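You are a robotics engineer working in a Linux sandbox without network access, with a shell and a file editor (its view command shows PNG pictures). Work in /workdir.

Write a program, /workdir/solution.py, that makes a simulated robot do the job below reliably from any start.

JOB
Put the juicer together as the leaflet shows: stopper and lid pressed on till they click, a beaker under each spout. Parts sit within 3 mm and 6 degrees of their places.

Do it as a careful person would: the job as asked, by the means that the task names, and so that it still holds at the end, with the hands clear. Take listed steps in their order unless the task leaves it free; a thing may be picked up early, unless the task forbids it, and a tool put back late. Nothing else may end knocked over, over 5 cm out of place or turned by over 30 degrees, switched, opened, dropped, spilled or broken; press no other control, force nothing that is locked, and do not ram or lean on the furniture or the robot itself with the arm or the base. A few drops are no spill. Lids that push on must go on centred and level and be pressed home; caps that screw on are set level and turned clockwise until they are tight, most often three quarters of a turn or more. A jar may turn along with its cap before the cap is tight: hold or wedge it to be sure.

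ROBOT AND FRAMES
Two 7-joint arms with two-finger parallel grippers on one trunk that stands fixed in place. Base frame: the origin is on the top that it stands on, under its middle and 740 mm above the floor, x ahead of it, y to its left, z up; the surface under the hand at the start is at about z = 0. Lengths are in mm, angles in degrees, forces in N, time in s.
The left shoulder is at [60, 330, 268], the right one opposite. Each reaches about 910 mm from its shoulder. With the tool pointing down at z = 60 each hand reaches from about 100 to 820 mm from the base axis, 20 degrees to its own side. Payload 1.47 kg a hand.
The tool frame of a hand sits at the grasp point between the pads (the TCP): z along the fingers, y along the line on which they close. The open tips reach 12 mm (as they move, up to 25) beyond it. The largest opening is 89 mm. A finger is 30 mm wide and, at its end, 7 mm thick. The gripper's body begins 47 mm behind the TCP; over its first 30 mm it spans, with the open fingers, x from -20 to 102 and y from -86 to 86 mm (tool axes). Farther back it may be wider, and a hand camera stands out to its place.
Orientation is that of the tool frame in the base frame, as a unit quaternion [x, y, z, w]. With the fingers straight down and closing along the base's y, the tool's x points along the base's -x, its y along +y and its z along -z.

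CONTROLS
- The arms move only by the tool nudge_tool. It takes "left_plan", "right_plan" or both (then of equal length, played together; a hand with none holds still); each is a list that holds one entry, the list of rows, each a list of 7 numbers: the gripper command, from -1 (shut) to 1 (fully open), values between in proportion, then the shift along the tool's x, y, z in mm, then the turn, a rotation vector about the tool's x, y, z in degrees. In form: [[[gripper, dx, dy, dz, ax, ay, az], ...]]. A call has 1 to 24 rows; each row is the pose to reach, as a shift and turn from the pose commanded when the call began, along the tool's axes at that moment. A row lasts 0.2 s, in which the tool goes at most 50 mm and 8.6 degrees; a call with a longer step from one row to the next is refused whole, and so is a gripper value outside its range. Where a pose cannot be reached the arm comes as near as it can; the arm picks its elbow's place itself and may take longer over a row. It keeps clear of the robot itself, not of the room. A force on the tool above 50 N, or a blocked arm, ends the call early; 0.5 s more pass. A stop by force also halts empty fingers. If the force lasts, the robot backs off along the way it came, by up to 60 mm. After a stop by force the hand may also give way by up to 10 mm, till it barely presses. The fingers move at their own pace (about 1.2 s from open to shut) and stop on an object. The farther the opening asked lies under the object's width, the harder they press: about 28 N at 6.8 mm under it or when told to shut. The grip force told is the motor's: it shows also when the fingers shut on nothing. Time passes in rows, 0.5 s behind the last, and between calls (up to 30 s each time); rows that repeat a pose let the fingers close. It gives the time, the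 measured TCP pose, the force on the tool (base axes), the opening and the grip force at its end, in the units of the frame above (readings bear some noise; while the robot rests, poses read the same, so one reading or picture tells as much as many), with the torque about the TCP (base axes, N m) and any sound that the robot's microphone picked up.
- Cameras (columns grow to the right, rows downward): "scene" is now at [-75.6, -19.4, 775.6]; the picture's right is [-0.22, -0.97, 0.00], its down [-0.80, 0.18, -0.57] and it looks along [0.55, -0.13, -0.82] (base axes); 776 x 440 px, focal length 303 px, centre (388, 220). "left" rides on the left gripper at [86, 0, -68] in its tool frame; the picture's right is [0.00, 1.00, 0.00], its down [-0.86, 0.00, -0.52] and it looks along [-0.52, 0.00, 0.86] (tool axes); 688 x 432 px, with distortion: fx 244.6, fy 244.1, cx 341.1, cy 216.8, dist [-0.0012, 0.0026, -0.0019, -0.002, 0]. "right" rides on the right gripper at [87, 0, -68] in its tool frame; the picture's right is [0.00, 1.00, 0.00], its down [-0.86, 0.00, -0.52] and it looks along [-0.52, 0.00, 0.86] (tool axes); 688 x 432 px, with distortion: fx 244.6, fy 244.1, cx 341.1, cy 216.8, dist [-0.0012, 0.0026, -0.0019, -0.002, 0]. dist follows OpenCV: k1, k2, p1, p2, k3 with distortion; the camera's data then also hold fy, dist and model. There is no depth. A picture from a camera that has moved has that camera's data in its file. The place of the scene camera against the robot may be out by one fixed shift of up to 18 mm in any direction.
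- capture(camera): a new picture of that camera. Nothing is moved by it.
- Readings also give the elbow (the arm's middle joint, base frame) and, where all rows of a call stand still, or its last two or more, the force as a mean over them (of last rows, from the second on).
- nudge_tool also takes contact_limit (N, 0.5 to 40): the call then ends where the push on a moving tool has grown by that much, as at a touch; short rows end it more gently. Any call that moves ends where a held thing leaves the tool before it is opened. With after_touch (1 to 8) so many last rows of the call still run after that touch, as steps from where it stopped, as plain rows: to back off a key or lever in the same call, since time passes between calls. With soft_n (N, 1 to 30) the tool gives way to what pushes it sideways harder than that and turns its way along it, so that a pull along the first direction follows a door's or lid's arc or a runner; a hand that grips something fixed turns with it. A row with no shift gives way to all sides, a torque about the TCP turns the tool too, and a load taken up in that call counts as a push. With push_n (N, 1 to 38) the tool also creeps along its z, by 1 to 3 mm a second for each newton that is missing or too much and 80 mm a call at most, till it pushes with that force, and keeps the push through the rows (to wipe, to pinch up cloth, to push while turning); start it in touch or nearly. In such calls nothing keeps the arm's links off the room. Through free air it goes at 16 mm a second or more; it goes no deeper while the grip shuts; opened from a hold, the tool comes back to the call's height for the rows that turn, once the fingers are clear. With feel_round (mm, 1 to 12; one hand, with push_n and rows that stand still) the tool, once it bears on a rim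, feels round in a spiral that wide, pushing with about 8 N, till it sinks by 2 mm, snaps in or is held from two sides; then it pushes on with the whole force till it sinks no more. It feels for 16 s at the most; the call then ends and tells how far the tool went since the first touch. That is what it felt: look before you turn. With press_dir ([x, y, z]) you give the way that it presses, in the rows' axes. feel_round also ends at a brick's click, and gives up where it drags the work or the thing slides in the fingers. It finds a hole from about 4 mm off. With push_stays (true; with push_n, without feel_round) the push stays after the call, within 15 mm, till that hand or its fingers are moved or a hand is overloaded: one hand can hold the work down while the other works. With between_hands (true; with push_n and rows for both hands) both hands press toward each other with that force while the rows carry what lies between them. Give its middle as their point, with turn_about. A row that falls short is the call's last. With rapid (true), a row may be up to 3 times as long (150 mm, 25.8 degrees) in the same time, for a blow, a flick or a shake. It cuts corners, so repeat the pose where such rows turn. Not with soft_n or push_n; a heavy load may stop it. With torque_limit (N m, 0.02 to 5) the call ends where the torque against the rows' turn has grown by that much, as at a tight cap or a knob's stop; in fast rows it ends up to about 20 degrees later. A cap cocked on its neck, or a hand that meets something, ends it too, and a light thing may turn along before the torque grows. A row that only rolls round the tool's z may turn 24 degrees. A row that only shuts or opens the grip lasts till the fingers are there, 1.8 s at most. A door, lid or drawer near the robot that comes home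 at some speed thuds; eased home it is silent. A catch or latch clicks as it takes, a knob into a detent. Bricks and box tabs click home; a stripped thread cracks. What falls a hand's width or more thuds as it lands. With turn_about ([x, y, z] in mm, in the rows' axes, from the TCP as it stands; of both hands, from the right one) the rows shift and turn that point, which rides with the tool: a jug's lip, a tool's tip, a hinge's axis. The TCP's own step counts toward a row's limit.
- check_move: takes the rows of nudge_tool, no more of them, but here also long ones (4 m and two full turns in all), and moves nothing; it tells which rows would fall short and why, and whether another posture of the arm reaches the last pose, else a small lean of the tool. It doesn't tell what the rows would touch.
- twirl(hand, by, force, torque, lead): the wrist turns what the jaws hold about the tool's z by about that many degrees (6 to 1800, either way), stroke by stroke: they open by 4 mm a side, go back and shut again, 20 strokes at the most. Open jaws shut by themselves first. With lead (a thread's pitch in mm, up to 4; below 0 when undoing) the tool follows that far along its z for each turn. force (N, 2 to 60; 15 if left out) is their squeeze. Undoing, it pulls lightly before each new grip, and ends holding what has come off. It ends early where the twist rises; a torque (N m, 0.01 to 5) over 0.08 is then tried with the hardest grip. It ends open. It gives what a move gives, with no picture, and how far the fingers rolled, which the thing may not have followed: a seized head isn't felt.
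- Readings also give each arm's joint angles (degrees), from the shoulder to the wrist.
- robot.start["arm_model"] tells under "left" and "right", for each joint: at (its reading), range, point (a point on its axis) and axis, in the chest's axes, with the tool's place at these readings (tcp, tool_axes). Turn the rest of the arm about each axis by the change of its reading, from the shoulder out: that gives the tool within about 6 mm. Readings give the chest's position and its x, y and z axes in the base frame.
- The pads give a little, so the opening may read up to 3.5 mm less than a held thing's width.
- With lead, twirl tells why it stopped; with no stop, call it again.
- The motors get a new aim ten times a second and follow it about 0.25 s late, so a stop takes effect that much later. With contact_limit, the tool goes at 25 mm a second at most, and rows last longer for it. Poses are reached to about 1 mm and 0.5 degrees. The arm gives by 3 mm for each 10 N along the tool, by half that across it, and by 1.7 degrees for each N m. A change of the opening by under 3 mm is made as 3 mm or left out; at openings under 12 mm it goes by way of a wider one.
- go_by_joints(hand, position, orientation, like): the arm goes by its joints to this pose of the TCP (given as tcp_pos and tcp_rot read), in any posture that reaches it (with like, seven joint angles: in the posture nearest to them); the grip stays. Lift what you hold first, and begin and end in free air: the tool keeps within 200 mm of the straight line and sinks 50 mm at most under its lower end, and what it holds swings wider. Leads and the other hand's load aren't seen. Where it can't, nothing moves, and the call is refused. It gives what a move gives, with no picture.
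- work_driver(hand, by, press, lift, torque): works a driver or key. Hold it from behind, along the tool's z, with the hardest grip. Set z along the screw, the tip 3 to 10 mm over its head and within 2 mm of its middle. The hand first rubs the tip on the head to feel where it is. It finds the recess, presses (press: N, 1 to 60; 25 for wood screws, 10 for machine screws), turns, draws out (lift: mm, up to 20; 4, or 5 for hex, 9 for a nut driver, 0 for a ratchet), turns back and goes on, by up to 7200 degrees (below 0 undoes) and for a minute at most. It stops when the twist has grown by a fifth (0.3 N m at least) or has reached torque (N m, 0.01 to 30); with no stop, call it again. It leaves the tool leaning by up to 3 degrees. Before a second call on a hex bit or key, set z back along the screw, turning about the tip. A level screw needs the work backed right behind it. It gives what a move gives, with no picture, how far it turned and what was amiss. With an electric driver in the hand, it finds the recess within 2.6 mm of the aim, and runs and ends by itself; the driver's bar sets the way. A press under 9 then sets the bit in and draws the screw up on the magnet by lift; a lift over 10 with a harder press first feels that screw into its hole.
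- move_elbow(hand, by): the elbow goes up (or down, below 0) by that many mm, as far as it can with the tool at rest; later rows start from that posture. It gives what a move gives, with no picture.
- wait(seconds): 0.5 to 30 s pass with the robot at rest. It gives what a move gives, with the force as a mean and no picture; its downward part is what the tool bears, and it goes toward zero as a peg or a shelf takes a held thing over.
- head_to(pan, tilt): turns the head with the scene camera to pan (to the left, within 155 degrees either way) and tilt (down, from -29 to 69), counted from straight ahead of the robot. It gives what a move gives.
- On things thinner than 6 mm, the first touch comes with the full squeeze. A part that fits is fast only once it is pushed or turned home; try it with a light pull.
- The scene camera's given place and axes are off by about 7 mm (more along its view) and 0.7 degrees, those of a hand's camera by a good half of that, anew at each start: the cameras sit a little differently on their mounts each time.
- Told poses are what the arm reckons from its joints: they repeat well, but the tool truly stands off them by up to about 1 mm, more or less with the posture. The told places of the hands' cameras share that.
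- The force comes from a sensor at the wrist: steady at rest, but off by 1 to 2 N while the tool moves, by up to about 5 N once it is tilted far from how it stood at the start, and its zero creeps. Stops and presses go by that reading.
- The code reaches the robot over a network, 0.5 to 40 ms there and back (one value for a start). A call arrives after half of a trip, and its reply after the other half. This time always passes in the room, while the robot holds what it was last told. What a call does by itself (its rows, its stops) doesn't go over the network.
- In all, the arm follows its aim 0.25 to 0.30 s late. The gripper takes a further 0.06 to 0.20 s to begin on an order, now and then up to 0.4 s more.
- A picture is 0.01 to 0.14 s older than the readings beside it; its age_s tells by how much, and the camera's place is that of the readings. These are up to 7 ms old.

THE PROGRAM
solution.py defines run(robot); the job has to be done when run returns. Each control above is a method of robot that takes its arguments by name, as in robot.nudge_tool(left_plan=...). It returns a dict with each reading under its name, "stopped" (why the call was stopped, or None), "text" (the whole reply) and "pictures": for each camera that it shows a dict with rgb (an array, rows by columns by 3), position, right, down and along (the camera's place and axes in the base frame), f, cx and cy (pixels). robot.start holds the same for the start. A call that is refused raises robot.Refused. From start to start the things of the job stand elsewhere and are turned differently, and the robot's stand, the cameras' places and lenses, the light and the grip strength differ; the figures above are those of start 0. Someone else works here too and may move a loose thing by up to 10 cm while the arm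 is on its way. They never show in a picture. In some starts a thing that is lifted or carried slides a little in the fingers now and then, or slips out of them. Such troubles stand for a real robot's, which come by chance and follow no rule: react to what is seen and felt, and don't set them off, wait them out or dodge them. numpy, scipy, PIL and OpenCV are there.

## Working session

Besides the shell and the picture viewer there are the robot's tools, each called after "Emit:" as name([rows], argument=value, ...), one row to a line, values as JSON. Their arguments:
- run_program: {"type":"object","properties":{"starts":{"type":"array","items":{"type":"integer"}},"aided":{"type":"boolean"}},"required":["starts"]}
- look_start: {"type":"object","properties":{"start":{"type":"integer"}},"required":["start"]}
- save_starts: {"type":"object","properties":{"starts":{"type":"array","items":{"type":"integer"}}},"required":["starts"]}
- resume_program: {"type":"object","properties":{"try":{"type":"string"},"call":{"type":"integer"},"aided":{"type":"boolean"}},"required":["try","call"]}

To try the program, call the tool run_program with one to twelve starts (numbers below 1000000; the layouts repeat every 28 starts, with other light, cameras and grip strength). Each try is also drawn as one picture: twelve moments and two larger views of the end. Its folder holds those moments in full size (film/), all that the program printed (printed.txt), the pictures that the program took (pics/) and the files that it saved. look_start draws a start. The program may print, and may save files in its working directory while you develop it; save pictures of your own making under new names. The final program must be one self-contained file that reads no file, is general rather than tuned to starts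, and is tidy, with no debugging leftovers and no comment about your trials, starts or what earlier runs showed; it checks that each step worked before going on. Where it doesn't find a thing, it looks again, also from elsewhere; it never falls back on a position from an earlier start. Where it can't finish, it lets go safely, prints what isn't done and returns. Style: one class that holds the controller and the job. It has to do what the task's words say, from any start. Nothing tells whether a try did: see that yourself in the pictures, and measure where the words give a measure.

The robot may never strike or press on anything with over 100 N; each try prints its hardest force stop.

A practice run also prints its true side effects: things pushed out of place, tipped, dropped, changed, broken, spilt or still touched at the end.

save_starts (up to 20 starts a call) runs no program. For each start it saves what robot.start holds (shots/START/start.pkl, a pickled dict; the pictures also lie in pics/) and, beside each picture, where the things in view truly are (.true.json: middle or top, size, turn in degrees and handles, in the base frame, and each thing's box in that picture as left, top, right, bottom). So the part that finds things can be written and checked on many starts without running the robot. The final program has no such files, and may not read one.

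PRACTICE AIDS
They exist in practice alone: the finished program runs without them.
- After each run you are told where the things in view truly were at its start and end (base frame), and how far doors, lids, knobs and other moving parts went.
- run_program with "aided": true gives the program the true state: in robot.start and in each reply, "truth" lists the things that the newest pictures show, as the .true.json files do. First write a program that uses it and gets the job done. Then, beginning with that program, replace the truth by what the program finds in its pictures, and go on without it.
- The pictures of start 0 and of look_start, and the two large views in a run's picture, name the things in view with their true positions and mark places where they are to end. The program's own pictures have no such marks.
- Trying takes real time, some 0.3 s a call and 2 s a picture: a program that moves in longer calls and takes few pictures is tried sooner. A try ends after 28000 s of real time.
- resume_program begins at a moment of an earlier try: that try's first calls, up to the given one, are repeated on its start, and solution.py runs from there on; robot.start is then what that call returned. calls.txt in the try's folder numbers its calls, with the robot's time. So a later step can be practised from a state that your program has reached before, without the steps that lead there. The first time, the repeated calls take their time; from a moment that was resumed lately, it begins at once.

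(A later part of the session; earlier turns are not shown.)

```bash
cd /workdir; for s in 31 35 41 55; do echo "=== $s"; grep -A400 "done auger" runs/036_start$s/dbg.txt | grep -v "track \|held lid.*steady\|press " | cut -c1-210 | head -48; done
```

```text
=== 31
[188] == done auger clock 286.9 real 605 cpu 55
[188]    base [ 265.2 -173.9] 34.07
[188] plan lid taking [2.  7.3] setting [0.  0.4]
[188]   -> right 2.0 lean 0 True
[204] held lid gap 48.8 first 0.94 [-0.1  0.6  0.8  0.2  0.1 -0.1]
[211] heard thud
[213] DROPPED lid [ 328.8 -384.2  237.5]
[213] TROUBLE the lid slipped out of the fingers
[222] recognise lid 0.01@[ 287.5 -403.6   57.5]t0 0.13@[ 355.5 -517.2   57.5]t0 0.14@[ 388.6 -525.3   57.5]t0 0.59@[ 377. -528.   60.]t94 0.21@[-111.6 -393.5   73.8]t79 0.31@[ 405.  -763.9   73.7]t48
[222] rescue lid direct 324.5217922147608
[222]   -> 324.5217922147608 ('right', (0, 0, 10), array([ 180., -540.,    0.,   -0.,   -0.,  -90.]))
[222] rescue lid direct 25.703583246754338
[222]   -> 25.703583246754338 ('right', (0, -28, 101), array([ 540., -220.,    0.,    0.,    0.,  180.]))
[224] feeling [ 454.8 -539.4  147.2] 2.3
[225] feeling [ 434.  -573.5  127.3] 2.3
[229] TROUBLE the fingers met something on their way to the lid
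[231] feeling [ 440.9 -563.2  133.1] 2.7
[232] feeling [ 463.4 -521.7  157.1] 2.7
[240] recognise lid 0.10@[ 372.9 -531.3   57.5]t0 0.11@[ 372.7 -530.3   57.5]t0 0.07@[ 318.8 -495.9   57.5]t0 0.55@[ 377.1 -527.5   60.2]t93 0.22@[ 386.4 -792.3   74. ]t72 0.00@[ 265.4 -173.8  233. ]t0
[240] rescue lid direct 322.9244482959006
[240]   -> 322.9244482959006 ('right', (0, 0, 10), array([ 180., -540.,    0.,   -0.,   -0.,  -90.]))
[240] rescue lid direct 88.08976588740437
[240]   -> 49.46030920526374 ('right', (0, 0, 10), array([ 540. , -162.7,   64.3,   94.8,    0. ,    0. ]))
[247] LANDED right [-3.  -3.2 -1.3  3.  -1.7 -0. ] [-100.4   -9.1   -4.9  174.8   79.1   98.8  -57.6] None
[247] TROUBLE the fingers met something on their way to the lid
[257] recognise lid 0.13@[ 377.  -527.2   57.5]t0 0.11@[ 375.4 -528.3   57.5]t0 0.06@[ 318.6 -495.7   57.5]t0 0.55@[ 377.2 -527.6   60.2]t94 0.21@[ 387.5 -792.    72.9]t72 0.00@[ 265.4 -173.8  233. ]t0
[257] rescue lid direct 342.9326901581285
[257]   -> 342.9326901581285 ('right', (0, 0, 10), array([ 180., -540.,    0.,   -0.,   -0.,  -90.]))
[257] rescue lid direct 92.67421853422461
[257]   -> 70.8339523236595 ('right', (0, 0, 10), array([ 322.7, -480. ,   64.3,   72.8,   72.8,   67. ]))
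[261] feeling [ 255.2 -590.4  251. ] 51.3
[262] feeling [ 262.  -556.1  227.1] 51.3
[263] feeling [ 269.6 -519.3  207.6] 51.3
[273] held lid gap 10.4 first 0.88 [-3.1  0.3  0.4  0.6  0.2  2.4]
[277] carry lid 126.5 turn 0 [31.9 -0.   3.3] [-39.8 -19.6  -1.4]
[277] carry lid 26.4 turn 0 [31.9 -0.   3.3] [-39.8 -19.6  -1.4]
[285] set lid short [-0.9 -0.7  0.2] [-1.3, -0.7, -1.1]
[297] recognise lid 0.07@[ 373.  -478.2   57.5]t0 0.15@[ 360.9 -477.    57.5]t0 0.05@[ 378.1 -512.7   57.5]t0 0.02@[ 302.9 -462.6   57.5]t0 0.03@[ 287.3 -516.5   57.5]t0 0.50@[ 364.3 -480.4   60.1]t94 0.27@[ 40
[297] rescue lid direct 23.405761526927588
[297]   -> 23.405761526927588 ('right', (0, -28, 101), array([ 540., -220.,    0.,    0.,    0.,  180.]))
[306] recognise lid 0.12@[ 372.2 -484.4   57.5]t0 0.09@[ 373.9 -414.3   57.5]t0 -0.01@[ 410.7 -549.2   57.5]t0 0.05@[ 219.4 -468.1   57.5]t0 -0.03@[ 270.6 -505.5   57.5]t0
[314] recognise lid 0.11@[ 356.6 -475.8   57.5]t0 0.12@[ 352.7 -476.7   57.5]t0 0.04@[ 298.1 -516.7   57.5]t0 0.06@[ 373.9 -512.8   57.5]t0 0.05@[ 295.  -484.9   57.5]t0 0.46@[ 364.4 -480.3   60.1]t94 0.31@[ 39
[314] rescue lid direct 23.315267745880885
[314]   -> 23.315267745880885 ('right', (0, -28, 101), array([ 540., -220.,    0.,    0.,    0.,  180.]))
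[326] held lid gap 48.0 first 0.75 [-0.1  0.1 -0.1  0.1  0.   0. ]
[330] carry lid 0.9 turn 0 [ 0.  0. 44.] [ 0.  0. 44.]
[334] held lid gap 48.0 SLID 0.75 [ 1.9 -0.7  1.4  0.1 -2.3 -3.5]
[340] set lid short [-0.3 -0.3  4.1] [-1.9, 0.5, -0.2]
=== 35
[279] == done auger clock 464.3 real 870 cpu 111
[279]    base [ 234.1 -465.8] 125.97
[279] plan lid taking [  9.1 316.7] setting [0.  4.4]
[279]   -> right 9.1 lean 0 True
[290] held lid gap 48.9 first 0.89 [ 0.4  0.1  1.   0.  -0.1  0.6]
[300] DROPPED lid [ 260.4 -169.6  194.1]
[300] TROUBLE the lid slipped out of the fingers
[309] recognise lid 0.01@[ 261.8 -196.6   57.5]t0 0.69@[ 319.7 -198.6   57.5]t0 0.72@[ 319.4 -198.7   58.2]t1 0.32@[ 321.9 -197.9   -8.5]t177 0.30@[424.9 151.4  82.5]t48
[309] plan lid taking [0.3 2. ] setting [0.  4.4]
[309]   -> right 1.3 lean 0 True
[320] held lid gap 48.9 first 0.90 [ 0.5 -0.1 -0.3 -0.3  0.3 -0.5]
[324] feeling [ 339.3 -194.9  251.3] 54.0
[325] feeling [ 333.2 -195.5  254.1] 54.0
[326] feeling [ 328.4 -196.7  258. ] 54.0
[327] feeling [ 324.8 -198.3  263.1] 54.0
[328] feeling [ 322.3 -200.   269.2] 54.0
[329] feeling [ 320.9 -201.6  276.6] 54.0
[330] feeling [ 320.5 -203.   285.1] 54.0
[331] feeling [ 320.8 -203.9  294.8] 54.0
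[332] feeling [ 321.8 -204.2  305.7] 54.0
[333] feeling [ 323.2 -203.9  317.8] 54.0
[334] feeling [ 324.8 -202.8  331. ] 54.0
[335] feeling [ 326.4 -200.9  345.2] 54.0
[336] feeling [ 327.8 -198.2  360.4] 54.0
[339] heard thud
[341] DROPPED lid [ 217.8 -198.2  220.4]
[341] TROUBLE the lid slipped out of the fingers
[349] recognise lid 0.01@[ 259.  -199.5   57.5]t0 0.18@[ 231.6 -329.6   57.5]t0 0.56@[ 208.  -329.2   60.4]t94 0.34@[416.7 133.6  48.9]t142
[349] rescue lid direct 305.4891299197053
[349]   -> 40.31485527565467 ('right', (0, 0, 10), array([ 420. , -437.3,   64.3,    0. ,  132.5,  121.9]))
[362] held lid gap 10.0 first 0.94 [-8.5  0.7 -0.1 -0.  -0.1  8.1]
[366] carry lid 6.3 turn 0 [ 0.  31.9  3.3] [  2.8 -36.9  31.6]
[370] held lid gap 10.0 SLID 0.80 [-0.3 -0.3 -1.3 -0.9 -0.3  0.1]
[375] set lid short [-0.4 -0.7 -0. ] [0.1, 0.1, 0.9]
[388] recognise lid 0.07@[ 422.3 -385.9   57.5]t0 0.10@[ 411.  -385.8   57.5]t0 0.06@[ 423.  -452.    57.5]t0 0.07@[ 455.1 -377.4   57.5]t0 0.05@[ 441.  -420.9   57.5]t0 0.56@[ 413.9 -382.4   60.8]t94 0.58@[ 11
[388] rescue lid direct 304.20902740157396
[388]   -> 32.20182699896446 ('right', (0, 0, 10), array([ 399.5, -479.5,   64.3,   89.4,   37. ,   34.1]))
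[394] recognise lid 0.01@[ 109.6 -614.6   57.5]t0
[403] recognise lid 0.02@[ 122.9 -602.6   57.5]t0 0.43@[ 403.9 -424.6   78.3]t26 0.37@[ 313.1 -328.8   54.2]t98
[403] rescue lid direct 0.0
[403]   -> 0.0 ('right', (0, -28, 101), array([ 240., -200.,    0.,   -0.,   -0.,  -90.]))
[408] recognise lid 0.20@[ 396.6 -418.1   57.5]t0 0.21@[ 392.4 -448.7   57.5]t0
[417] recognise lid 0.05@[ 408.6 -422.    57.5]t0 0.10@[ 410.8 -405.8   57.5]t0 0.59@[ 413.8 -382.4   61.2]t94 0.42@[  96.6 -571.3   86.7]t28
[417] rescue lid direct 5.203829474166765
[417]   -> 5.203829474166765 ('right', (0, -28, 101), array([ 240., -200.,    0.,    0.,    0.,    0.]))
[429] held lid gap 48.1 first 0.46 [-0.2 -0.  -0.3 -0.2  0.3 -1.3]
[433] carry lid 0.0 turn 0 [ 0.  0. 44.] [ 0.  0. 44.]
[437] held lid gap 48.1 slid 0.58 [ 0.3 -0.1  0.4  0.  -0.4  1. ]
=== 41
[191] == done auger clock 295.8 real 604 cpu 53
[191]    base [ 399.6 -135.5] 88.91
[191] plan lid taking [ 2.  23.6] setting [0.1 0.2]
[191]   -> right 2.2 lean 0 True
[205] held lid gap 48.1 first 0.84 [ 0.5 -0.2  0.   0.2 -0.2 -1.3]
[214] DROPPED lid [331.6  56.3 186.9]
[214] TROUBLE the lid slipped out of the fingers
[223] recognise lid 0.06@[291.8  56.5  57.5]t0 0.68@[286.8  24.8  57.5]t0 0.68@[286.7  24.9  57.5]t0 0.68@[286.6  24.8  57.5]t0 0.32@[236.3 352.6  37.1]t147
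[223] plan lid taking [0.  2.4] setting [0.1 0.2]
[223]   -> right 0.2 lean 0 True
[234] held lid gap 48.1 first 0.89 [-0.9  0.  -0.1  0.5 -0.1 -1.2]
[241] heard thud
[243] DROPPED lid [319.9  98.9 227.8]
[243] TROUBLE the lid slipped out of the fingers
[251] recognise lid 0.01@[303.   59.9  57.5]t0 0.68@[230.7 141.2  57.5]t0 0.68@[230.7 141.2  57.3]t0 0.68@[230.8 141.2  57.4]t0 0.39@[ 449.7 -272.9   80.8]t22 0.34@[266.7 361.8   9.4]t152
[251] plan lid taking [0.3 2.2] setting [0.1 0.2]
[251]   -> right 2.0 lean -30 True
[262] held lid gap 48.7 first 0.91 [ 0.6  0.  -0.2  0.2  0.5  0.1]
[266] feeling [245.3 153.9 448.5] 5.7
[267] feeling [273.1 134.3 432.4] 5.7
[268] feeling [299.4 112.1 417.1] 5.7
[269] feeling [324.   87.5 402.7] 5.7
[270] feeling [346.6  60.6 389.3] 5.7
[271] feeling [367.   31.8 376.9] 5.7
[272] feeling [385.1   1.3 365.7] 5.7
[273] feeling [400.6 -30.7 355.7] 5.7
[274] feeling [413.4 -63.8 346.8] 5.7
[275] feeling [423.5 -97.7 339.3] 5.7
[276] feeling [ 430.8 -132.1  333. ] 5.7
[277] feeling [ 435.4 -166.7  328. ] 5.7
[278] feeling [ 437.2 -201.2  324.3] 5.7
[279] feeling [ 436.3 -235.2  321.8] 5.7
[280] feeling [ 432.9 -268.4  320.7] 5.7
[281] feeling [ 427.1 -300.7  320.8] 5.7
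[282] feeling [ 419.1 -331.7  322. ] 5.7
[283] feeling [ 409.1 -361.2  324.5] 5.7
[284] feeling [ 397.3 -389.1  328.1] 5.7
[285] feeling [ 384.  -415.2  332.7] 5.7
[286] feeling [ 369.5 -439.3  338.2] 5.7
[287] feeling [ 353.9 -461.5  344.7] 5.7
[288] feeling [ 337.6 -481.7  352. ] 5.7
[291] heard thud
[293] DROPPED lid [ 337.6 -481.7  242. ]
[293] TROUBLE the lid slipped out of the fingers
[301] recognise lid 0.01@[ 321.7 -451.8   57.5]t0 0.19@[ 212.8 -561.9   57.5]t0 0.09@[ 227.7 -543.2   57.5]t0 0.11@[ 181.2 -542.8   57.5]t0 0.65@[ 207.7 -562.3   59.8]t94 0.33@[ 404.  -135.   238.4]t4
[301] rescue lid direct 33.13663056931731
[301]   -> 33.13663056931731 ('right', (0, -28, 101), array([ 399.8, -136.1,  175.5,   -0. ,   -0. ,   88.9]))
[313] held lid gap 48.7 first 0.62 [ 0.1 -0.1 -0.1 -0.3 -0.8  0. ]
=== 55
[234] == done auger clock 405.8 real 760 cpu 121
[234]    base [ 534.9 -220.2] 178.21
[234] plan lid taking [  0.  311.9] setting [0.  1.1]
[234]   -> right 0.0 lean 0 True
[235] LANDED right [-0.5 -0.2 -0.1  0.1 -0.2  0. ] [   0.5    0.9  -31.4  121.2    0.8   58.  -103.1] [ -30.7    0.9    0.   121.1    0.    58.1 -102.3]
[245] held lid gap 48.8 first 0.94 [-0.5  0.1  0.2 -0.2 -0.1  0.5]
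[249] LANDED right [ 0.2  0.2 -0.3 -0.1 -0.1 -0. ] [  5.6  -0.5 -22.8  99.4  -0.1  80.9 -90.6] [-17.4  -0.4   0.   99.3   0.2  81.1 -90.9]
[254] DROPPED lid [ 422.8 -130.7  195.9]
[254] TROUBLE the lid slipped out of the fingers
[263] recognise lid 0.01@[ 388.9 -114.6   57.5]t0 0.64@[ 394.1 -183.4   57.5]t0 0.67@[ 393.1 -184.1   58. ]t2 0.67@[ 393.2 -183.9   58.1]t2
[263] plan lid taking [7.2 9.5] setting [0.  1.1]
[263]   -> right 7.4 lean -15 True
[275] held lid gap 49.2 first 0.92 [-0.7  0.3 -0.2 -1.  -0.6  0.4]
[281] heard thud
[283] DROPPED lid [ 370.3 -102.7  236.6]
[283] TROUBLE the lid slipped out of the fingers
[291] recognise lid 0.00@[ 337.4 -120.5   57.5]t0 0.27@[464.1  39.6  57.5]t0 0.14@[474.5  55.3  57.5]t0 0.32@[470.   46.9  48.6]t110 0.37@[ -43.1 -144.8   76.1]t35
[322] recognise holder
[322] survey wall [745, 995] {'right': array([ 0.5,  4.6, -0.8,  0.6,  0.2, -0.2]), 'left': array([ 3. ,  0.3,  0.4, -0.1,  0.1, -0.2])}
[322]      beaker 0.83@[ 285.1 -636.3   50. ]t0 -0.0 next [0.15, 0.14, 0.16, 0.21]
[322]      beaker 0.72@[491.7 164.6  50. ]t0 -0.0 next [0.15, 0.14, 0.16, 0.21]
[322]      pusher 0.68@[401.2 142.1  39. ]t0 -0.0 next [0.37, 0.14]
[322]      lid 0.52@[485.   28.1  40.4]t135 -113.9 next [0.25, 0.45, 0.37, 0.29]
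[322]      leaflet [545.  99.] 0.0
[322]      leaflet [544.  592.5] 0.4
[322] rescue lid direct 361.4780292198142
[322]   -> 83.11562680741396 ('left', (0, 0, 10), array([ 300. , -202.7,   64.3,   94.8,    0. ,    0. ]))
[333] held lid gap 10.0 first 0.88 [-1.3 -0.5  0.3  0.3  0.3 -1.5]
[335] TROUBLE the lid did not come away
[336] carry lid 329.1 turn 0 [ 0.  0. 38.] [ 0.  0. 38.]
[336] carry lid 329.1 turn 0 [ 0.  0. 38.] [ 0.  0. 38.]
[336] carry lid 329.1 turn 0 [ 0.  0. 38.] [ 0.  0. 38.]
[337] carry lid 350.2 turn 0 [ 0.  0. 38.] [ 0.  0. 38.]
[337] carry lid 350.2 turn 0 [ 0.  0. 38.] [ 0.  0. 38.]
[337] carry lid 350.2 turn 0 [ 0.  0. 38.] [ 0.  0. 38.]
[338] held lid gap 10.0 slid 0.68 [-0.2  0.5  2.8 -1.1 -1.   0.3]
[338] held lid gap 10.0 slid 0.70 [-0.1 -0.1 -0.1  0.1 -0.1 -0. ]
[338] carry lid 331.6 turn 0 [ 0.  0. 38.] [ 0.  0. 38.]
[338] carry lid 331.6 turn 0 [ 0.  0. 38.] [ 0.  0. 38.]
[338] carry lid 331.6 turn 0 [ 0.  0. 38.] [ 0.  0. 38.]
[339] carry lid 363.9 turn 0 [ 0.  0. 38.] [ 0.  0. 38.]
[339] carry lid 363.9 turn 0 [ 0.  0. 38.] [ 0.  0. 38.]
[339] carry lid 363.9 turn 0 [ 0.  0. 38.] [ 0.  0. 38.]
[340] carry lid 321.3 turn 0 [ 0.  0. 38.] [ 0.  0. 38.]
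[340] carry lid 321.3 turn 0 [ 0.  0. 38.] [ 0.  0. 38.]
[340] carry lid 321.3 turn 0 [ 0.  0. 38.] [ 0.  0. 38.]
[341] carry lid 320.8 turn 0 [ 0.  0. 38.] [ 0.  0. 38.]
[341] carry lid 320.8 turn 0 [ 0.  0. 38.] [ 0.  0. 38.]
```

```bash
cd /workdir && wc -l src/*.py && ls runs | tail -20 && cat dev/build.py
```

```text
    86 src/a_geom.py
   425 src/b_model.py
   590 src/c_vis.py
  1136 src/d_job.py
  2237 total
034_start315
034_start316
035_start0
035_start24
035_start31
035_start35
035_start36
035_start41
035_start47
035_start55
035_start60
035_start62
035_start64
035_start69
036_start31
036_start35
036_start41
036_start47
036_start55
036_start62
import sys,glob,re
s=''.join(open(f).read() for f in sorted(glob.glob('/workdir/src/[a-e]_*.py')))
if 'final' in sys.argv: s=''.join(l for l in s.splitlines(True) if not l.rstrip().endswith('#D'))
else: s+='\n'+open('/workdir/dev/dbg.py').read()+'\n'+'\n'.join(sys.argv[1:])+'\n'
s=re.sub(r'\n{4,}','\n\n\n',s)
open('/workdir/solution.py','w').write(s); compile(s,'solution.py','exec'); print(len(s.splitlines()),'lines')
```

```bash
cd /workdir && cat src/a_geom.py src/b_model.py
```

```text
"""Puts the juicer together as its leaflet shows.

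The hand cameras find the parts by their colours and outlines. Every part is looked at again before it is
taken, in the hand, and in its seat. Grasps are chosen by reach and by the room round the hand.
Lengths are in mm, angles in degrees, and poses are 4 x 4 matrices in the base frame.
"""
from contextlib import suppress
from functools import lru_cache
from itertools import product
from types import SimpleNamespace as Record

import cv2
import numpy as np
from scipy import linalg, ndimage
from scipy.spatial.transform import Rotation


# ---------------------------------------------------------------- poses

def pose(position=(0, 0, 0), turn=(0, 0, 0)):
    """Pose(s) from a position and a rotation vector."""
    position, turn = np.broadcast_arrays(np.asarray(position, float), np.asarray(turn, float))
    result = np.zeros(position.shape[:-1] + (4, 4))
    result[..., :3, :3] = Rotation.from_rotvec(turn.reshape(-1, 3), degrees=True).as_matrix().reshape(
        turn.shape + (3,))
    result[..., :3, 3] = position
    result[..., 3, 3] = 1
    return result


def upright(x=0, y=0, z=0, yaw=0):
    x, y, z, yaw = np.broadcast_arrays(x, y, z, yaw)
    return pose(np.stack([x, y, z], -1), np.stack([0 * yaw, 0 * yaw, yaw], -1))


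def raised(frame, height):
    return upright(z=height) @ frame


def inverse(frame):
    return np.linalg.inv(frame)


def twist(frame):
    """Position and rotation vector of a pose, as six numbers."""
    return np.r_[frame[:3, 3], Rotation.from_matrix(frame[:3, :3]).as_rotvec(degrees=True)]


def carry(frame, points):
    """Points given in a frame (or in each of several), seen from outside."""
    return points @ np.swapaxes(frame[..., :3, :3], -1, -2) + frame[..., None, :3, 3]


def level_axes(frame, point):
    """The base's axes at a point, seen from a frame."""
    return inverse(frame) @ pose(point)


def yaw_of(frame):
    return np.degrees(np.arctan2(frame[..., 1, 0], frame[..., 0, 0]))


def tilt_of(frame):
    return np.degrees(np.arccos(np.clip(frame[2, 2], -1, 1)))


def wrap(angle, period=360):
    return (angle + period / 2) % period - period / 2


def norm(vectors):
    return np.linalg.norm(vectors, axis=-1)


def in_lots(items, size):
    return [items[start:start + size] for start in range(0, len(items), size)]


def circle(radius, z, x=0, y=0, count=36):
    angle = np.linspace(0, 2 * np.pi, count, endpoint=False)
    return np.c_[x + radius * np.cos(angle), y + radius * np.sin(angle), np.full(count, z)]


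def corners(box):
    return np.array([[x, y, z] for x in box[0:2] for y in box[2:4] for z in box[4:6]], float)


# ---------------------------------------------------------------- the parts

def shape(lathes, boxes=(), spots=(), flanks=(), lines=()):
    """A part as turned profiles (x, y, [(radius, height), ...]), boxes, and spots of colour when it stands or lies."""
    walls = [(x, y, *a, *b) for x, y, profile in lathes for a, b in zip(profile, profile[1:])]
    rings = [(x, y, *point) for x, y, profile in lathes for point in dict.fromkeys(profile) if point[0]]
    lines = list(lines) + [(c[i], c[i | bit]) for c in map(corners, boxes)
                           for i in range(8) for bit in (1, 2, 4) if not i & bit]
    return Record(walls=walls, rings=rings, lines=lines, boxes=list(boxes), spots=spots, flanks=flanks or spots)


def streak(start, end, count):
    return np.linspace(start, end, count)


# A part's frame stands under its axis. The tower of the base, the key of the bowl and the tab of the lid
# lie along +y, the juice spout along +x and the wipers of the cage along x.
SHAPES = {
    'base': shape([(0, 0, [(73, 0), (74, 82), (65.5, 118), (65.5, 126), (61.5, 126), (58.6, 118), (0, 118)]),
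                   (0, 0, [(6.6, 118), (6.6, 148), (0, 148)])],
                  [(-17, 17, 66, 87.7, 118, 198), (-15, 15, 74, 86, 20, 118)],
                  [('red', circle(35, 119, count=16)), ('dark', streak((-12, 83, 199), (12, 83, 199), 8))]
                  + [(name, streak((0, 77, 135), (0, 77, 190), 8)) for name in ('dark', 'red')]),
    'bowl': shape([(0, 0, [(8.3, 4), (54.4, 4), (56.4, 62), (59.5, 62), (57.8, 0)]),
                   (87, 0, [(10.5, 27), (10.5, 40.2), (7.8, 40.2), (7.8, 27)])],
                  [(-4.5, 4.5, 59.4, 75.3, 8, 54.7), (-105, -59.4, -15, 15, 9, 31)],
                  [('dark', streak((-70, 0, 32), (-100, 0, 32), 6)), ('dark', streak((0, 65, 55), (0, 71, 55), 3)),
                   ('dark', streak((66, 0, 28), (102, 0, 28), 6)), ('glass', circle(30, 5, count=12))]),
    'stopper': shape([(0, 0, [(0, 0), (6, 0), (6.5, 10), (10.9, 10), (10.8, 25.5), (0, 25.5)])],
                     spots=[('orange', circle(6, 26, count=8)), ('orange', circle(11.2, 18, count=8))]),
    'cage': shape([(0, 0, [(53.4, 55), (53.6, 71), (50.3, 71), (49.3, 55)]),
                   (0, 0, [(51.5, 0), (53, 8.7), (46.9, 8.7), (46.7, 0)])],
                  spots=[('white', circle(52, 71.1, count=24))]
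                  + [('orange', streak((x, 0, 14), (x, 0, 50), 12)) for x in (-50, 50)],
                  lines=[carry(upright(yaw=yaw), np.array([(50, y, 12), (50, y, 52)]))
                         for yaw in range(0, 360, 60) for y in (-3.5, 3.5)]),
    'strainer': shape([(0, 0, [(31.2, 0), (47.6, 65.8), (47.7, 85), (43.8, 85), (44, 65.8), (29.3, 0)])],
                      spots=[('brown', circle(45.7, 85.1))]),
    'auger': shape([(0, 0, [(0, 0), (23.4, 0), (36, 52), (8.9, 72), (9, 96.5), (0, 98)])],
                   spots=[('dark', circle(24, 62, count=16))]),
    'lid': shape([(0, 0, [(64.5, 0), (60.1, 52.6), (0, 52.6)]),
                  (0, -28, [(23.1, 52.6), (23.2, 115), (20.7, 115)])],
                 [(-4.5, 4.5, 64, 75.6, 4, 22)],
                 [('red', streak((0, 67, 22.1), (0, 73, 22.1), 4)), ('glass', circle(45, 53, count=12))]),
    'pusher': shape([(0, 0, [(0, 0), (18.1, 0), (19.4, 60), (24.8, 60), (24.5, 77.3), (0, 77.3)])],
                    spots=[('dark', circle(r, z, count=12)) for r, z in ((20, 78), (25, 68), (19.5, 25))]),
    'beaker': shape([(0, 0, [(0, 0), (25.6, 0), (28.6, 100), (25.8, 100), (23, 4), (0, 4)])],
                    spots=[('white', circle(27.2, 100.1))], flanks=[('white', circle(29, z)) for z in (30, 70)]),
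    'holder': shape([], [(-22.5, 22.5, -22.5, 22.5, 0, 16)], [('white', circle(16, 16.1, count=12))]),
    'leaflet': shape([], [(0, 1, -210, 210, 0, 301)]),
}

# The outline of the wide open fingers in the tool's frame, by which a hand camera is set true.
SHAPES['fingers'] = shape([], lines=[np.multiply(line, (1, side, 1)) for side in (-1, 1) for line in (
    [(-14.5, 44.5, 8), (-14.5, 44.5, -23)], [(-12, 44.5, 10.2), (12, 44.5, 10.2)], [(15, 52, 10), (15, 52, -3)],
    [(15, 52.8, -7), (15, 52.8, -26)], [(-15, 48, -28.4), (-15, 51, -28.4)])])

# The circle by which a part is first spotted: its height and radius, and a colour and the radius it shows at.
MARKS = {
    'base': (126, 65, 'red', 35), 'bowl': (4, 54.4, 'glass', 30), 'stopper': (25.5, 10.8, 'orange', 6),
    'cage': (71, 52, 'white', 52), 'strainer': (85, 45.7, 'brown', 45.7), 'auger': (52, 36, 'dark', 24),
    'lid': (52.6, 60, 'glass', 45), 'pusher': (77.3, 24.5, 'dark', 16), 'beaker': (100, 27.2, 'white', 27.2),
    'holder': (16, 24, 'white', 16),
}

# What a hand has to keep clear of: tubes (x, y, inner and outer radius, z from, to) and boxes.
SOLIDS = {
    'base': ([(0, 0, 0, 74, 0, 92), (0, 0, 0, 71, 92, 108), (0, 0, 0, 67, 108, 126), (0, 0, 0, 7, 126, 148)],
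             [(-17, 17, 66, 88, 20, 198), (-25, 25, -86, -66, 20, 66)]),
    'bowl': ([(0, 0, 55.5, 59.5, 0, 62), (0, 0, 0, 58, 0, 4), (87, 0, 0, 10.5, 27, 40)],
             [(-4.5, 4.5, 59, 75.5, 8, 55), (-105, -59, -15, 15, 9, 31), (59, 107, -9.5, 9.5, 8.5, 27.5)]),
    'stopper': ([(0, 0, 0, 11, 0, 26)], []),
    'cage': ([(0, 0, 49.5, 53.6, 0, 71)], []),
    'strainer': ([(0, 0, 43.8, 47.7, 50, 85), (0, 0, 0, 43, 28, 50), (0, 0, 0, 37, 0, 28)], []),
    'auger': ([(0, 0, 0, 9, 70, 98), (0, 0, 0, 24, 60, 70), (0, 0, 0, 37, 0, 60)], []),
    'lid': ([(0, -28, 0, 23.2, 52, 115), (0, 0, 56.5, 63, 0, 49), (0, 0, 0, 60.5, 49, 52.6)],
            [(-4.5, 4.5, 60, 76, 0, 22)]),
    'pusher': ([(0, 0, 0, 25, 60, 78), (0, 0, 0, 19.5, 0, 60)], []),
    'beaker': ([(0, 0, 25.6, 28.6, 0, 100)], []),
    'holder': ([], [(-22.5, 22.5, -22.5, 22.5, 0, 16)]),
    'leaflet': ([], [(-4, 170, -212, 212, -3, 305)]),
    'column': ([(0, 0, 0, 80, 0, 210)], []),
    'post': ([(0, 0, 0, 47, 0, 105), (0, 0, 0, 26, 105, 800)], []),
}


def hold(height, depth, gaps, leans, radius=0, y=0):
    """A way to hold a part: across it, or by a pinch at some radius, with the hand leaning either way from its axis.

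    The gaps are the width between the pads and the openings to come and to leave with.
    """
    return Record(at=(0, y, height), depth=depth, width=gaps[0], come=gaps[1], leave=gaps[2],
                  leans=sorted({side * lean for lean in leans for side in (-1, 1)}), radii=sorted({-radius, radius}))


# How a part is taken.
GRIPS = {
    'bowl': hold(52, 20, (5.5, 24, 17), (0, 15), radius=56.7),
    'stopper': hold(19, 13, (21.5, 40, 31), (0, 15, 30, 45)),
    'cage': hold(63, 16, (6, 22, 16), (0, 10), radius=50.7),
    'strainer': hold(78, 14, (6, 22, 16), (0, 8), radius=44.4),
    'auger': hold(88, 19, (18, 38, 30), (0, 15, 30, 45, 65, 85)),
    'lid': hold(100, 30, (47, 68, 60), (0, 15, 30, 45, 65), y=-28),
    'pusher': hold(69, 26, (49, 68, 62), (0, 15, 30, 45, 65)),
    'beaker': hold(87, 26, (56, 74, 68), (0, 15, 30, 45, 60, 75)),
}

# And how when it has fallen over.
FALLEN_GRIPS = {
    'bowl': [hold(52, 20, (5.5, 24, 17), (0, 15, 30, 45), radius=56.7)],
    'stopper': [hold(17, 0, (21.5, 42, 34), (60,)), hold(22, 8, (21.5, 42, 31), (75, 90, 105)),
                hold(9.5, 12, (21.5, 42, 34), (150,))],
    'cage': [hold(63, 16, (7.5, 26, 20), (0, 15, 30, 45), radius=50.7),
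             hold(6, 14, (8, 26, 20), (150, 165, 180), radius=49.5)],
    'strainer': [hold(77, 16, (7.5, 26, 20), (0, 15, 30, 45), radius=44.4),
                 hold(6, 20, (71, 89, 85), range(60, 166, 15))],
    'auger': [hold(88, 19, (18, 38, 30), range(30, 106, 15)), hold(45, 20, (72, 89, 85), range(45, 136, 15))],
    'lid': [hold(101, 26, (47, 68, 60), range(45, 106, 15), y=-28),
            hold(10, 20, (8.5, 28, 22), range(135, 181, 15), radius=60)],
    'pusher': [hold(69, 22, (49, 68, 62), range(30, 106, 15)), hold(30, 20, (38, 60, 52), range(60, 151, 15))],
    'beaker': [hold(80, 26, (56, 76, 68), range(30, 91, 15)), hold(40, 26, (54, 76, 68), range(45, 151, 15))],
}

# How a part that has fallen over can lie: two points (radius, height) of its outline that touch the table.
LYING = {
    'stopper': [((10.9, 10), (10.8, 25.5)), ((10.8, 25.5), (0, 25.5))],
    'cage': [((53, 9), (53.6, 71))],
    'strainer': [((31.2, 0), (47.6, 65.8)), ((47.7, 85), (0, 85))],
    'auger': [((23.4, 0), (37, 50)), ((37, 50), (9, 96))],
    'lid': [((64.5, 0), (60.1, 52.6))],
    'pusher': [((18.1, 0), (24.8, 60)), ((24.5, 77.3), (0, 77.3))],
    'beaker': [((25.6, 0), (28.6, 100))],
}

# How a thing is pushed: the opening, and the force at which the hand gives up.
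# A round thing is pushed with the corners of both finger tips, so far behind its axis and so high.
PUSHES = {'beaker': Record(opening=28, force=6, behind=26.2, height=50),
          'base': Record(opening=18, force=36, behind=76.1, height=55),
          'holder': Record(opening=0, force=15)}
RAKING = Record(opening=0, force=8)             # any part that lies where no hand can take it
PUSH_LEANS = np.array([-50, -40, -32, -26, -20, -10, -3, 3, 12, 25, 40, 55, 70])
CLIMB = 0.25                                    # the slope at which the base is pushed, so that it is not pressed down
RIB = 15                                        # how far the rib under the tower stands out from the base
SHOVE = 44                                      # how far a thing may be pushed out of the way

# The leaflet's steps: the part, what it sits on and where, and from how high above that it goes down.
STEPS = (
    ('bowl', 'base', (0, 0, 118), 97), ('stopper', 'bowl', (87, 0, 30), 45), ('cage', 'bowl', (0, 0, 5), 80),
    ('strainer', 'bowl', (0, 0, 5.3), 92), ('auger', 'base', (0, 0, 123), 105), ('lid', 'bowl', (0, 0, 57.5), 63),
    ('pusher', 'lid', (0, -27, 54.5), 78), ('beaker', 'base', (112.7, 0, 0), 90),
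    ('beaker', 'base', (-112.7, 0, 0), 90),
)
LEANING = pose((0, 0, 4), (0, 30, 0))           # a leaflet's sheet, from the middle of its lower edge
MIDDLE = (340, 0)                               # where both hands reach well
PICK_RISE = 90                                  # from how high a hand comes down on a part
TRIES = ((0, 0), (0, 0), (1.5, 0), (-1.5, 0), (0, 1.5), (0, -1.5))      # shifts to try if a part does not go in
DODGE = 4                                       # the lid comes down from so far aside, to keep its rim off the tower
SHOWS = 0.42                                    # the fit from which a part counts as seen
SURVEY = ((450, 90, -90), (450, 380, -90), (450, 690, -90), (330, 720, 90), (330, 400, 90), (330, 60, 90))
SNAP_TRAVEL = {'stopper': 3, 'lid': 3}          # how far above home a part may rest before it clicks
LET_DOWN = {'cage': 4, 'strainer': 2, 'pusher': 8}      # and how far it is let go, as the fingers get no lower
LAID_DOWN = {'stopper': 8}                      # the same where it is laid on its side
SWINGS = {'cage': 0.01, 'strainer': 0.034}      # the share of the way to the pinch that it swings as it is let go

# The map of the table: its cells, and the height taken for what cannot be seen past.
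GROUND = np.s_[-150:800:10, -1250:1000:10]
CLUTTER_TOP = 280

# After what turn about its axis a part looks the same again; the others are round.
PERIOD = {'base': 360, 'bowl': 360, 'lid': 360, 'cage': 180, 'holder': 90}

# Limits of log brightness, log red over green and log blue over green, all against the table's.
COLOURS = {
    'table': ((-0.9, 0.35), (-0.05, 0.045), (-0.07, 0.04)),
    'white': ((-0.45, 1), (0.025, 0.2), (0.035, 0.2)),
    'glass': ((-0.9, -0.25), (-0.03, 0.11), (0.055, 0.22)),
    'dark': ((-4, -0.75), (-0.04, 0.3), (-0.06, 0.3)),
    'red': ((-4, -0.6), (0.42, 3), (-0.2, 0.3)),
    'orange': ((-1.4, 0.1), (0.36, 1.2), (-3, -0.22)),
    'brown': ((-1.7, -0.35), (0.13, 0.54), (-0.7, -0.06)),
}

# How far off a pose may be: three shifts and three turns.
JITTER = (0.4, 0.4, 0.4, 0.06, 0.06, 0.06)      # a told camera pose, from picture to picture
MOUNT = (5, 5, 5, 0.4, 0.4, 0.4)                # a camera on its mount
FINGERS = (0.2, 0.2, 0.4, 0.1, 0.1, 0.1)        # the open fingers in the tool's frame
STANDING = (10, 10, 0.01, 0.01, 0.01, 10)       # a part on the table
KNOWN = (1, 1, 0.01, 0.01, 0.01, 0.5)           # a part that was measured before
BUILT = (1, 1, 0.01, 0.01, 0.01, 0.12)          # the juicer, measured many times
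RIDING = (0.6, 0.6, 0.01, 0.01, 0.01, 0.6)      # one of its parts against the others
SEATED = (2, 2, 2, 1.5, 1.5, 3)                 # a part that was just let go
GRIPPED = (0.8, 0.5, 0.8, 0.7, 0.8, 1)          # a part in the fingers, about the middle of the grip
SLID = (4, 0.6, 4, 1.5, 5, 4)                   # the same after it has slid
SWUNG = (6, 0.6, 6, 2, 25, 8)                   # and after it has swung round
MOVED = (45, 45, 0.01, 0.01, 0.01, 15)          # the juicer after someone has moved it
ASKEW = (8, 8, 10, 10, 10, 10)                  # a part that fell onto its seat

HANDS = {'right': -1, 'left': 1}                # and the side that each is on
OTHER = {'right': 'left', 'left': 'right'}
HEADINGS = np.arange(0, 360, 15)
WIDE = 89                                       # the largest opening
CAMERA = np.array([[86, 0, -68]])               # in the tool's frame
WRIST = 247                                     # behind the TCP
JOINT_MARGINS = np.array([5, 5, 5, 4, 20, 6, 22])
JOINT_LEVERS = np.array([10, 10, 6, 8, 5, 6, 2.5])      # mm of the hand's way for each degree
LINK_RADII = np.array([56] * 2 + [54] * 3 + [68] + [52] * 2 + [44] * 3 + [52] + [50, 45, 42])
SWINGING, LOWER_ARM = np.s_[3:], np.s_[5:]      # which of those may meet things, and the robot itself
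ROOMY = 12                                      # with less room than this, a hand feels its way
SLACKS = (0, 2, 3.5)                            # by how much distances may be cut in a tight spot
UNFIT = 100                                     # the cost of what cannot be done

# How a part is pressed home with the finger tips: the opening, the height of its top and the hand's headings.
PRESSES = {'stopper': (0, 25.5, HEADINGS), 'lid': (54, 52.6, np.array([-100, -90, -80, 80, 90, 100]))}


@lru_cache(maxsize=None)
def part_points(kind):
    """Points round the outside of a part."""
    tubes, boxes = SOLIDS[kind]
    return np.vstack([circle(outer, z, x, y, 16) for x, y, _, outer, z0, z1 in tubes for z in np.linspace(z0, z1, 3)]
                     + [corners(box) for box in boxes])


def middle(kind, frame):
    """The point half way up a part's axis."""
    return frame[..., :3, 3] + frame[..., :3, 2] * part_points(kind)[:, 2].max() / 2


def is_keyed(kind):
    """Whether a part fits only one way round."""
    return PERIOD.get(kind) == 360


def on_table(kind, frame):
    return middle(kind, frame)[2] < 100


def has_fallen(thing):
    return thing.kind in FALLEN_GRIPS and tilt_of(thing.pose) > 20 and on_table(thing.kind, thing.pose)


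def grips_for(part):
    return FALLEN_GRIPS[part.kind] if has_fallen(part) else [GRIPS[part.kind]]


def beaker_places(base):
    return base @ pose([offset for kind, _, offset, _ in STEPS if kind == 'beaker'])


def lying_poses(kind):
    """The poses in which a part can lie on the table with its middle over the origin and its +y side up."""
    for (r0, z0), (r1, z1) in LYING.get(kind, ()):
        frame = pose(turn=(np.degrees(np.arctan2(z1 - z0, r1 - r0)), 0, 0))
        yield upright(0, -middle(kind, frame)[1], -frame[2, :3] @ (0, -r0, z0)) @ frame


def distance(points, kind, frame, far=100):
    """Distance of points from a part, up to a limit; below zero inside."""
    tubes, boxes = SOLIDS[kind]
    local = (points - frame[:3, 3]) @ frame[:3, :3]
    near = ((local > part_points(kind).min(0) - far) & (local < part_points(kind).max(0) + far)).all(-1)
    x, y, z = local[near].T.astype(np.float32)
    gaps = [[np.maximum(np.hypot(x - cx, y - cy) - outer, inner - np.hypot(x - cx, y - cy) if inner else -99),
             np.maximum(z0 - z, z - z1)] for cx, cy, inner, outer, z0, z1 in tubes]
    gaps += [[np.maximum(low - v, v - high) for v, low, high in zip((x, y, z), box[::2], box[1::2])] for box in boxes]
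    result = np.full(near.shape, float(far))
    result[near] = np.min([np.sqrt(sum(np.maximum(g, 0) ** 2 for g in gap)) + np.minimum(np.max(gap, 0), 0)
                           for gap in gaps], 0)
    return result


# ---------------------------------------------------------------- the hand

def tip_reach(gap):
    """How far the finger tips stand beyond the TCP."""
    return 55 * np.sqrt(1 - ((gap / 2 - 9) / 55) ** 2) - 30


def finger_boxes(gap, tip=None):
    half, tip = gap / 2, tip or tip_reach(gap)
    right = [(half, half + 8, tip - 17, tip), (half, half + 10, tip - 40, tip - 17),
             (half, half + 26, tip - 62, tip - 40), (half, half + 44, tip - 85, tip - 62)]
    return [(-15, 15, *sorted((side * a, side * b)), z0, z1) for a, b, z0, z1 in right for side in (-1, 1)]


def box_points(box, spacing):
    """Points all over a box's faces."""
    axes = [np.linspace(low, high, int(np.ceil((high - low) / spacing)) + 1) for low, high in zip(box[::2], box[1::2])]
    points = np.stack(np.meshgrid(*axes), -1).reshape(-1, 3)
    return points[((points == box[::2]) | (points == box[1::2])).any(1)]


def hand_points(gap, tip=None, spacing=15):
    """Points all over the fingers, the gripper's body, the camera and its bracket, in the tool's frame."""
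    housing = [(-22, 22, -54, 54, -75, -46), (-38, 38, -50, 50, -150, -75), (-60, -38, -19, 19, -118, -75),
               (76, 112, -23, 23, -100, -60), (38, 100, -20, 20, -150, -100)]
    return np.vstack([box_points(box, spacing) for box in finger_boxes(gap, tip)]
                     + [box_points(box, 1.3 * spacing) for box in housing])


def tool_pose(position, heading, lean=0):
    """The tool pointing down with its camera looking along a heading; a lean above zero lifts the camera."""
    lean = np.multiply.outer(lean, (0, 1, 0))
    return pose(position) @ upright(yaw=heading) @ pose(turn=lean) @ pose(turn=(0, 180, 0))


def grasps(part):
    """A part's grasps, by lean and radius and then by heading.

    Each has the tool and the grip's middle in the part's frame, and a cost. The lid's tab should be in view.
    """
    grip = part.grip
    lean, radius, heading = (table.ravel() for table in np.meshgrid(grip.leans, grip.radii, HEADINGS, indexing='ij'))
    pinches = pose(grip.at) @ upright(yaw=heading) @ upright(y=radius)
    tools = pinches @ tool_pose((0, 0, 0), 0, lean) @ upright(z=grip.depth / 2 - tip_reach(grip.width))
    if grip is GRIPS['stopper']:
        tools = raised(tools, 5 * (abs(lean) > 40)) @ upright(z=-2 * (abs(lean) > 40))
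    costs = (wrap(lean, 180) / 30) ** 2 * (grip is GRIPS[part.kind] or len(grip.radii) > 1)
    costs += 2.5 * (1 + np.sin(np.radians(heading))) * (part.kind == 'lid')
    return Record(tools=tools, pinches=pinches, leans=lean, costs=costs)


def ways_out(tools, pinches, depth, rise):
    """Ways from grips to where the hand hovers, each as six shifts of which the fourth is clear of the place.

    They begin along the part's axis, back along the tool, and to either side.
    """
    lift = np.array([0, 0, 6.0])
    clear = lift + np.stack([pinches[:, :3, 2] * (depth + 12), tools[:, :3, 2] * -45,
                             pinches[:, :3, 0] * 55, pinches[:, :3, 0] * -55])
    hover = np.maximum(clear + lift, [-np.inf, -np.inf, rise])
    return np.stack([0 * clear, 0 * clear + lift, (lift + clear) / 2, clear, (clear + hover) / 2, hover], 2)


def pushes(kind, end, headings, lengths):
    """Pushes of a round thing along headings, each with all leans: its poses before and after, and the tool's after."""
    push, frames = PUSHES[kind], upright(*end[:2, 3], 0, headings)[:, None]
    starts = frames @ upright(x=-np.reshape(lengths, (-1, 1))) @ inverse(frames) @ end
    side = np.sign(PUSH_LEANS)
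    tools = (frames @ upright(-push.behind, 0, push.height) @ tool_pose((0, 0, 0), 90 + 90 * side, PUSH_LEANS)
             @ upright(-12 * side, 0, 3 - tip_reach(push.opening)))
    return np.repeat(starts[:, 0], len(side), 0), np.tile(end, (tools[..., 0, 0].size, 1, 1)), np.vstack(tools)


# ---------------------------------------------------------------- the arms

def read_arm(start, hand):
    model = start['arm_model'][hand]
    chest = pose(start['chest position'])
    chest[:3, :3] = np.transpose(start['chest axes'])
    tool = pose(model['tcp'])
    tool[:3, :3] = Rotation.from_matrix(np.transpose(model['tool_axes'])).as_matrix()
    axes = np.array(model['axis']) @ chest[:3, :3].T
    arm = Record(at=np.array(model['at']), limits=np.array(model['range']), tool=chest @ tool,
                 points=carry(chest, np.array(model['point'])), axes=axes / norm(axes)[:, None])
    arm.foot = upright(*arm.points[0, :2])
    arm.parking = tool_pose((250, HANDS[hand] * 740, 420), HANDS[hand] * 150)
    arm.waiting = link_spheres(arm, solve(arm, arm.parking[None])[0])[0]
    return arm


def forward(arm, joints):
    """For rows of joint angles: the tool's pose, and a point and the axis of each joint."""
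    frame, points, axes = np.tile(np.eye(4), (len(joints), 1, 1)), [], []
    for point, axis, angle in zip(arm.points, arm.axes, (joints - arm.at).T):
        points.append(carry(frame, point[None])[:, 0])
        axes.append(frame[:, :3, :3] @ axis)
        frame = frame @ pose(point, angle[:, None] * axis) @ pose(-point)
    return frame @ arm.tool, np.stack(points, 1), np.stack(axes, 1)


def solve(arm, targets):
    """Joint angles that reach tool poses with the elbow straight up, and by how much they miss."""
    wrist = targets[:, :3, 3] - WRIST * targets[:, :3, 2] - arm.points[0]
    bearing = np.degrees(np.arctan2(wrist[:, 1], wrist[:, 0]))
    heading = np.degrees(np.arctan2(targets[:, 1, 1], targets[:, 0, 1])) - 90
    joints = np.tile([0, 0, 0, 100, 0, 80, 0.], (len(targets), 1))
    sense = np.sign(arm.axes[0, 2])
    joints[:, 0], joints[:, 6] = sense * bearing, wrap(sense * (bearing - heading) + 180)
    free = [0, 1, 3, 4, 5, 6]
    for _ in range(16):
        tool, points, axes = forward(arm, joints)
        turn = Rotation.from_matrix(targets[:, :3, :3] @ np.swapaxes(tool[:, :3, :3], 1, 2)).as_rotvec()
        error = np.c_[targets[:, :3, 3] - tool[:, :3, 3], 200 * turn]
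        effect = np.concatenate([np.cross(axes, tool[:, None, :3, 3] - points), 200 * axes], 2)[:, free]
        step = np.degrees(np.linalg.solve(effect @ np.swapaxes(effect, 1, 2) + 100 * np.eye(6),
                                          effect @ error[..., None])[..., 0])
        joints[:, free] += step / np.maximum(1, abs(step).max(1) / 25)[:, None]
    joints[:, 6] = wrap(joints[:, 6])
    return joints, norm(error)


def strain(arm, joints, miss):
    """A cost for postures that are stretched, out of reach or near a joint's end."""
    room = np.minimum(joints - arm.limits[:, 0], arm.limits[:, 1] - joints) - JOINT_MARGINS
    stretch = np.maximum(1 - joints[:, 3] / 70, 0)
    return UNFIT * ((miss > 1) | (room < 0).any(1)) + 3 * (np.maximum(1 - room / 15, 0) ** 2).sum(1) + 6 * stretch


def postures_round(arm, tool):
    """Joint angles that put the tool above and beside a pose, drawn into the arm's reach or, the last, well in."""
    shifts = np.vstack([np.outer([50, 110, 180, 260], (0, 0, 1)), circle(60, 30, count=6), circle(110, 140, count=6),
                        np.outer([430, 500] - tool[2, 3], (0, 0, 1))])
    tools = pose(shifts) @ tool
    wrist = tools[:, :3, 3] - WRIST * tools[:, :3, 2] - arm.points[0]
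    out, most = norm(wrist[:, :2]), np.sqrt(np.maximum(680 ** 2 - wrist[:, 2] ** 2, 9e4))
    most[-2:] = 380
    tools[:, :2, 3] += wrist[:, :2] * (np.clip(out, 260, most) / out - 1)[:, None]
    joints, miss = solve(arm, tools)
    within = ((joints > arm.limits[:, 0] + 2) & (joints < arm.limits[:, 1] - 2)).all(1)
    return joints[within & (miss < 1) & (tools[:, 2, 3] < 520)]


def link_spheres(arm, joints):
    """Centres of the spheres, of LINK_RADII, that stand for an arm from shoulder to flange."""
    tool, points, axes = forward(arm, joints)
    shoulder, upper, elbow, wrist = points[:, 1], points[:, 2], points[:, 3], points[:, 4]
    centres = [shoulder + side * axes[:, 1] for side in (-40, 40)]
    centres += [shoulder + share * (upper - shoulder) for share in (0.3, 0.55, 0.8)] + [elbow]
    forearm = axes[:, 4] * np.sign((arm.points[4] - arm.points[3]) @ arm.axes[4])
    centres += [wrist - back * forearm for back in (300, 240, 180, 120, 60, 0)]
    centres += [tool[:, :3, 3] - back * tool[:, :3, 2] for back in (WRIST, 205, 165)]
    return np.stack(centres, 1)
```

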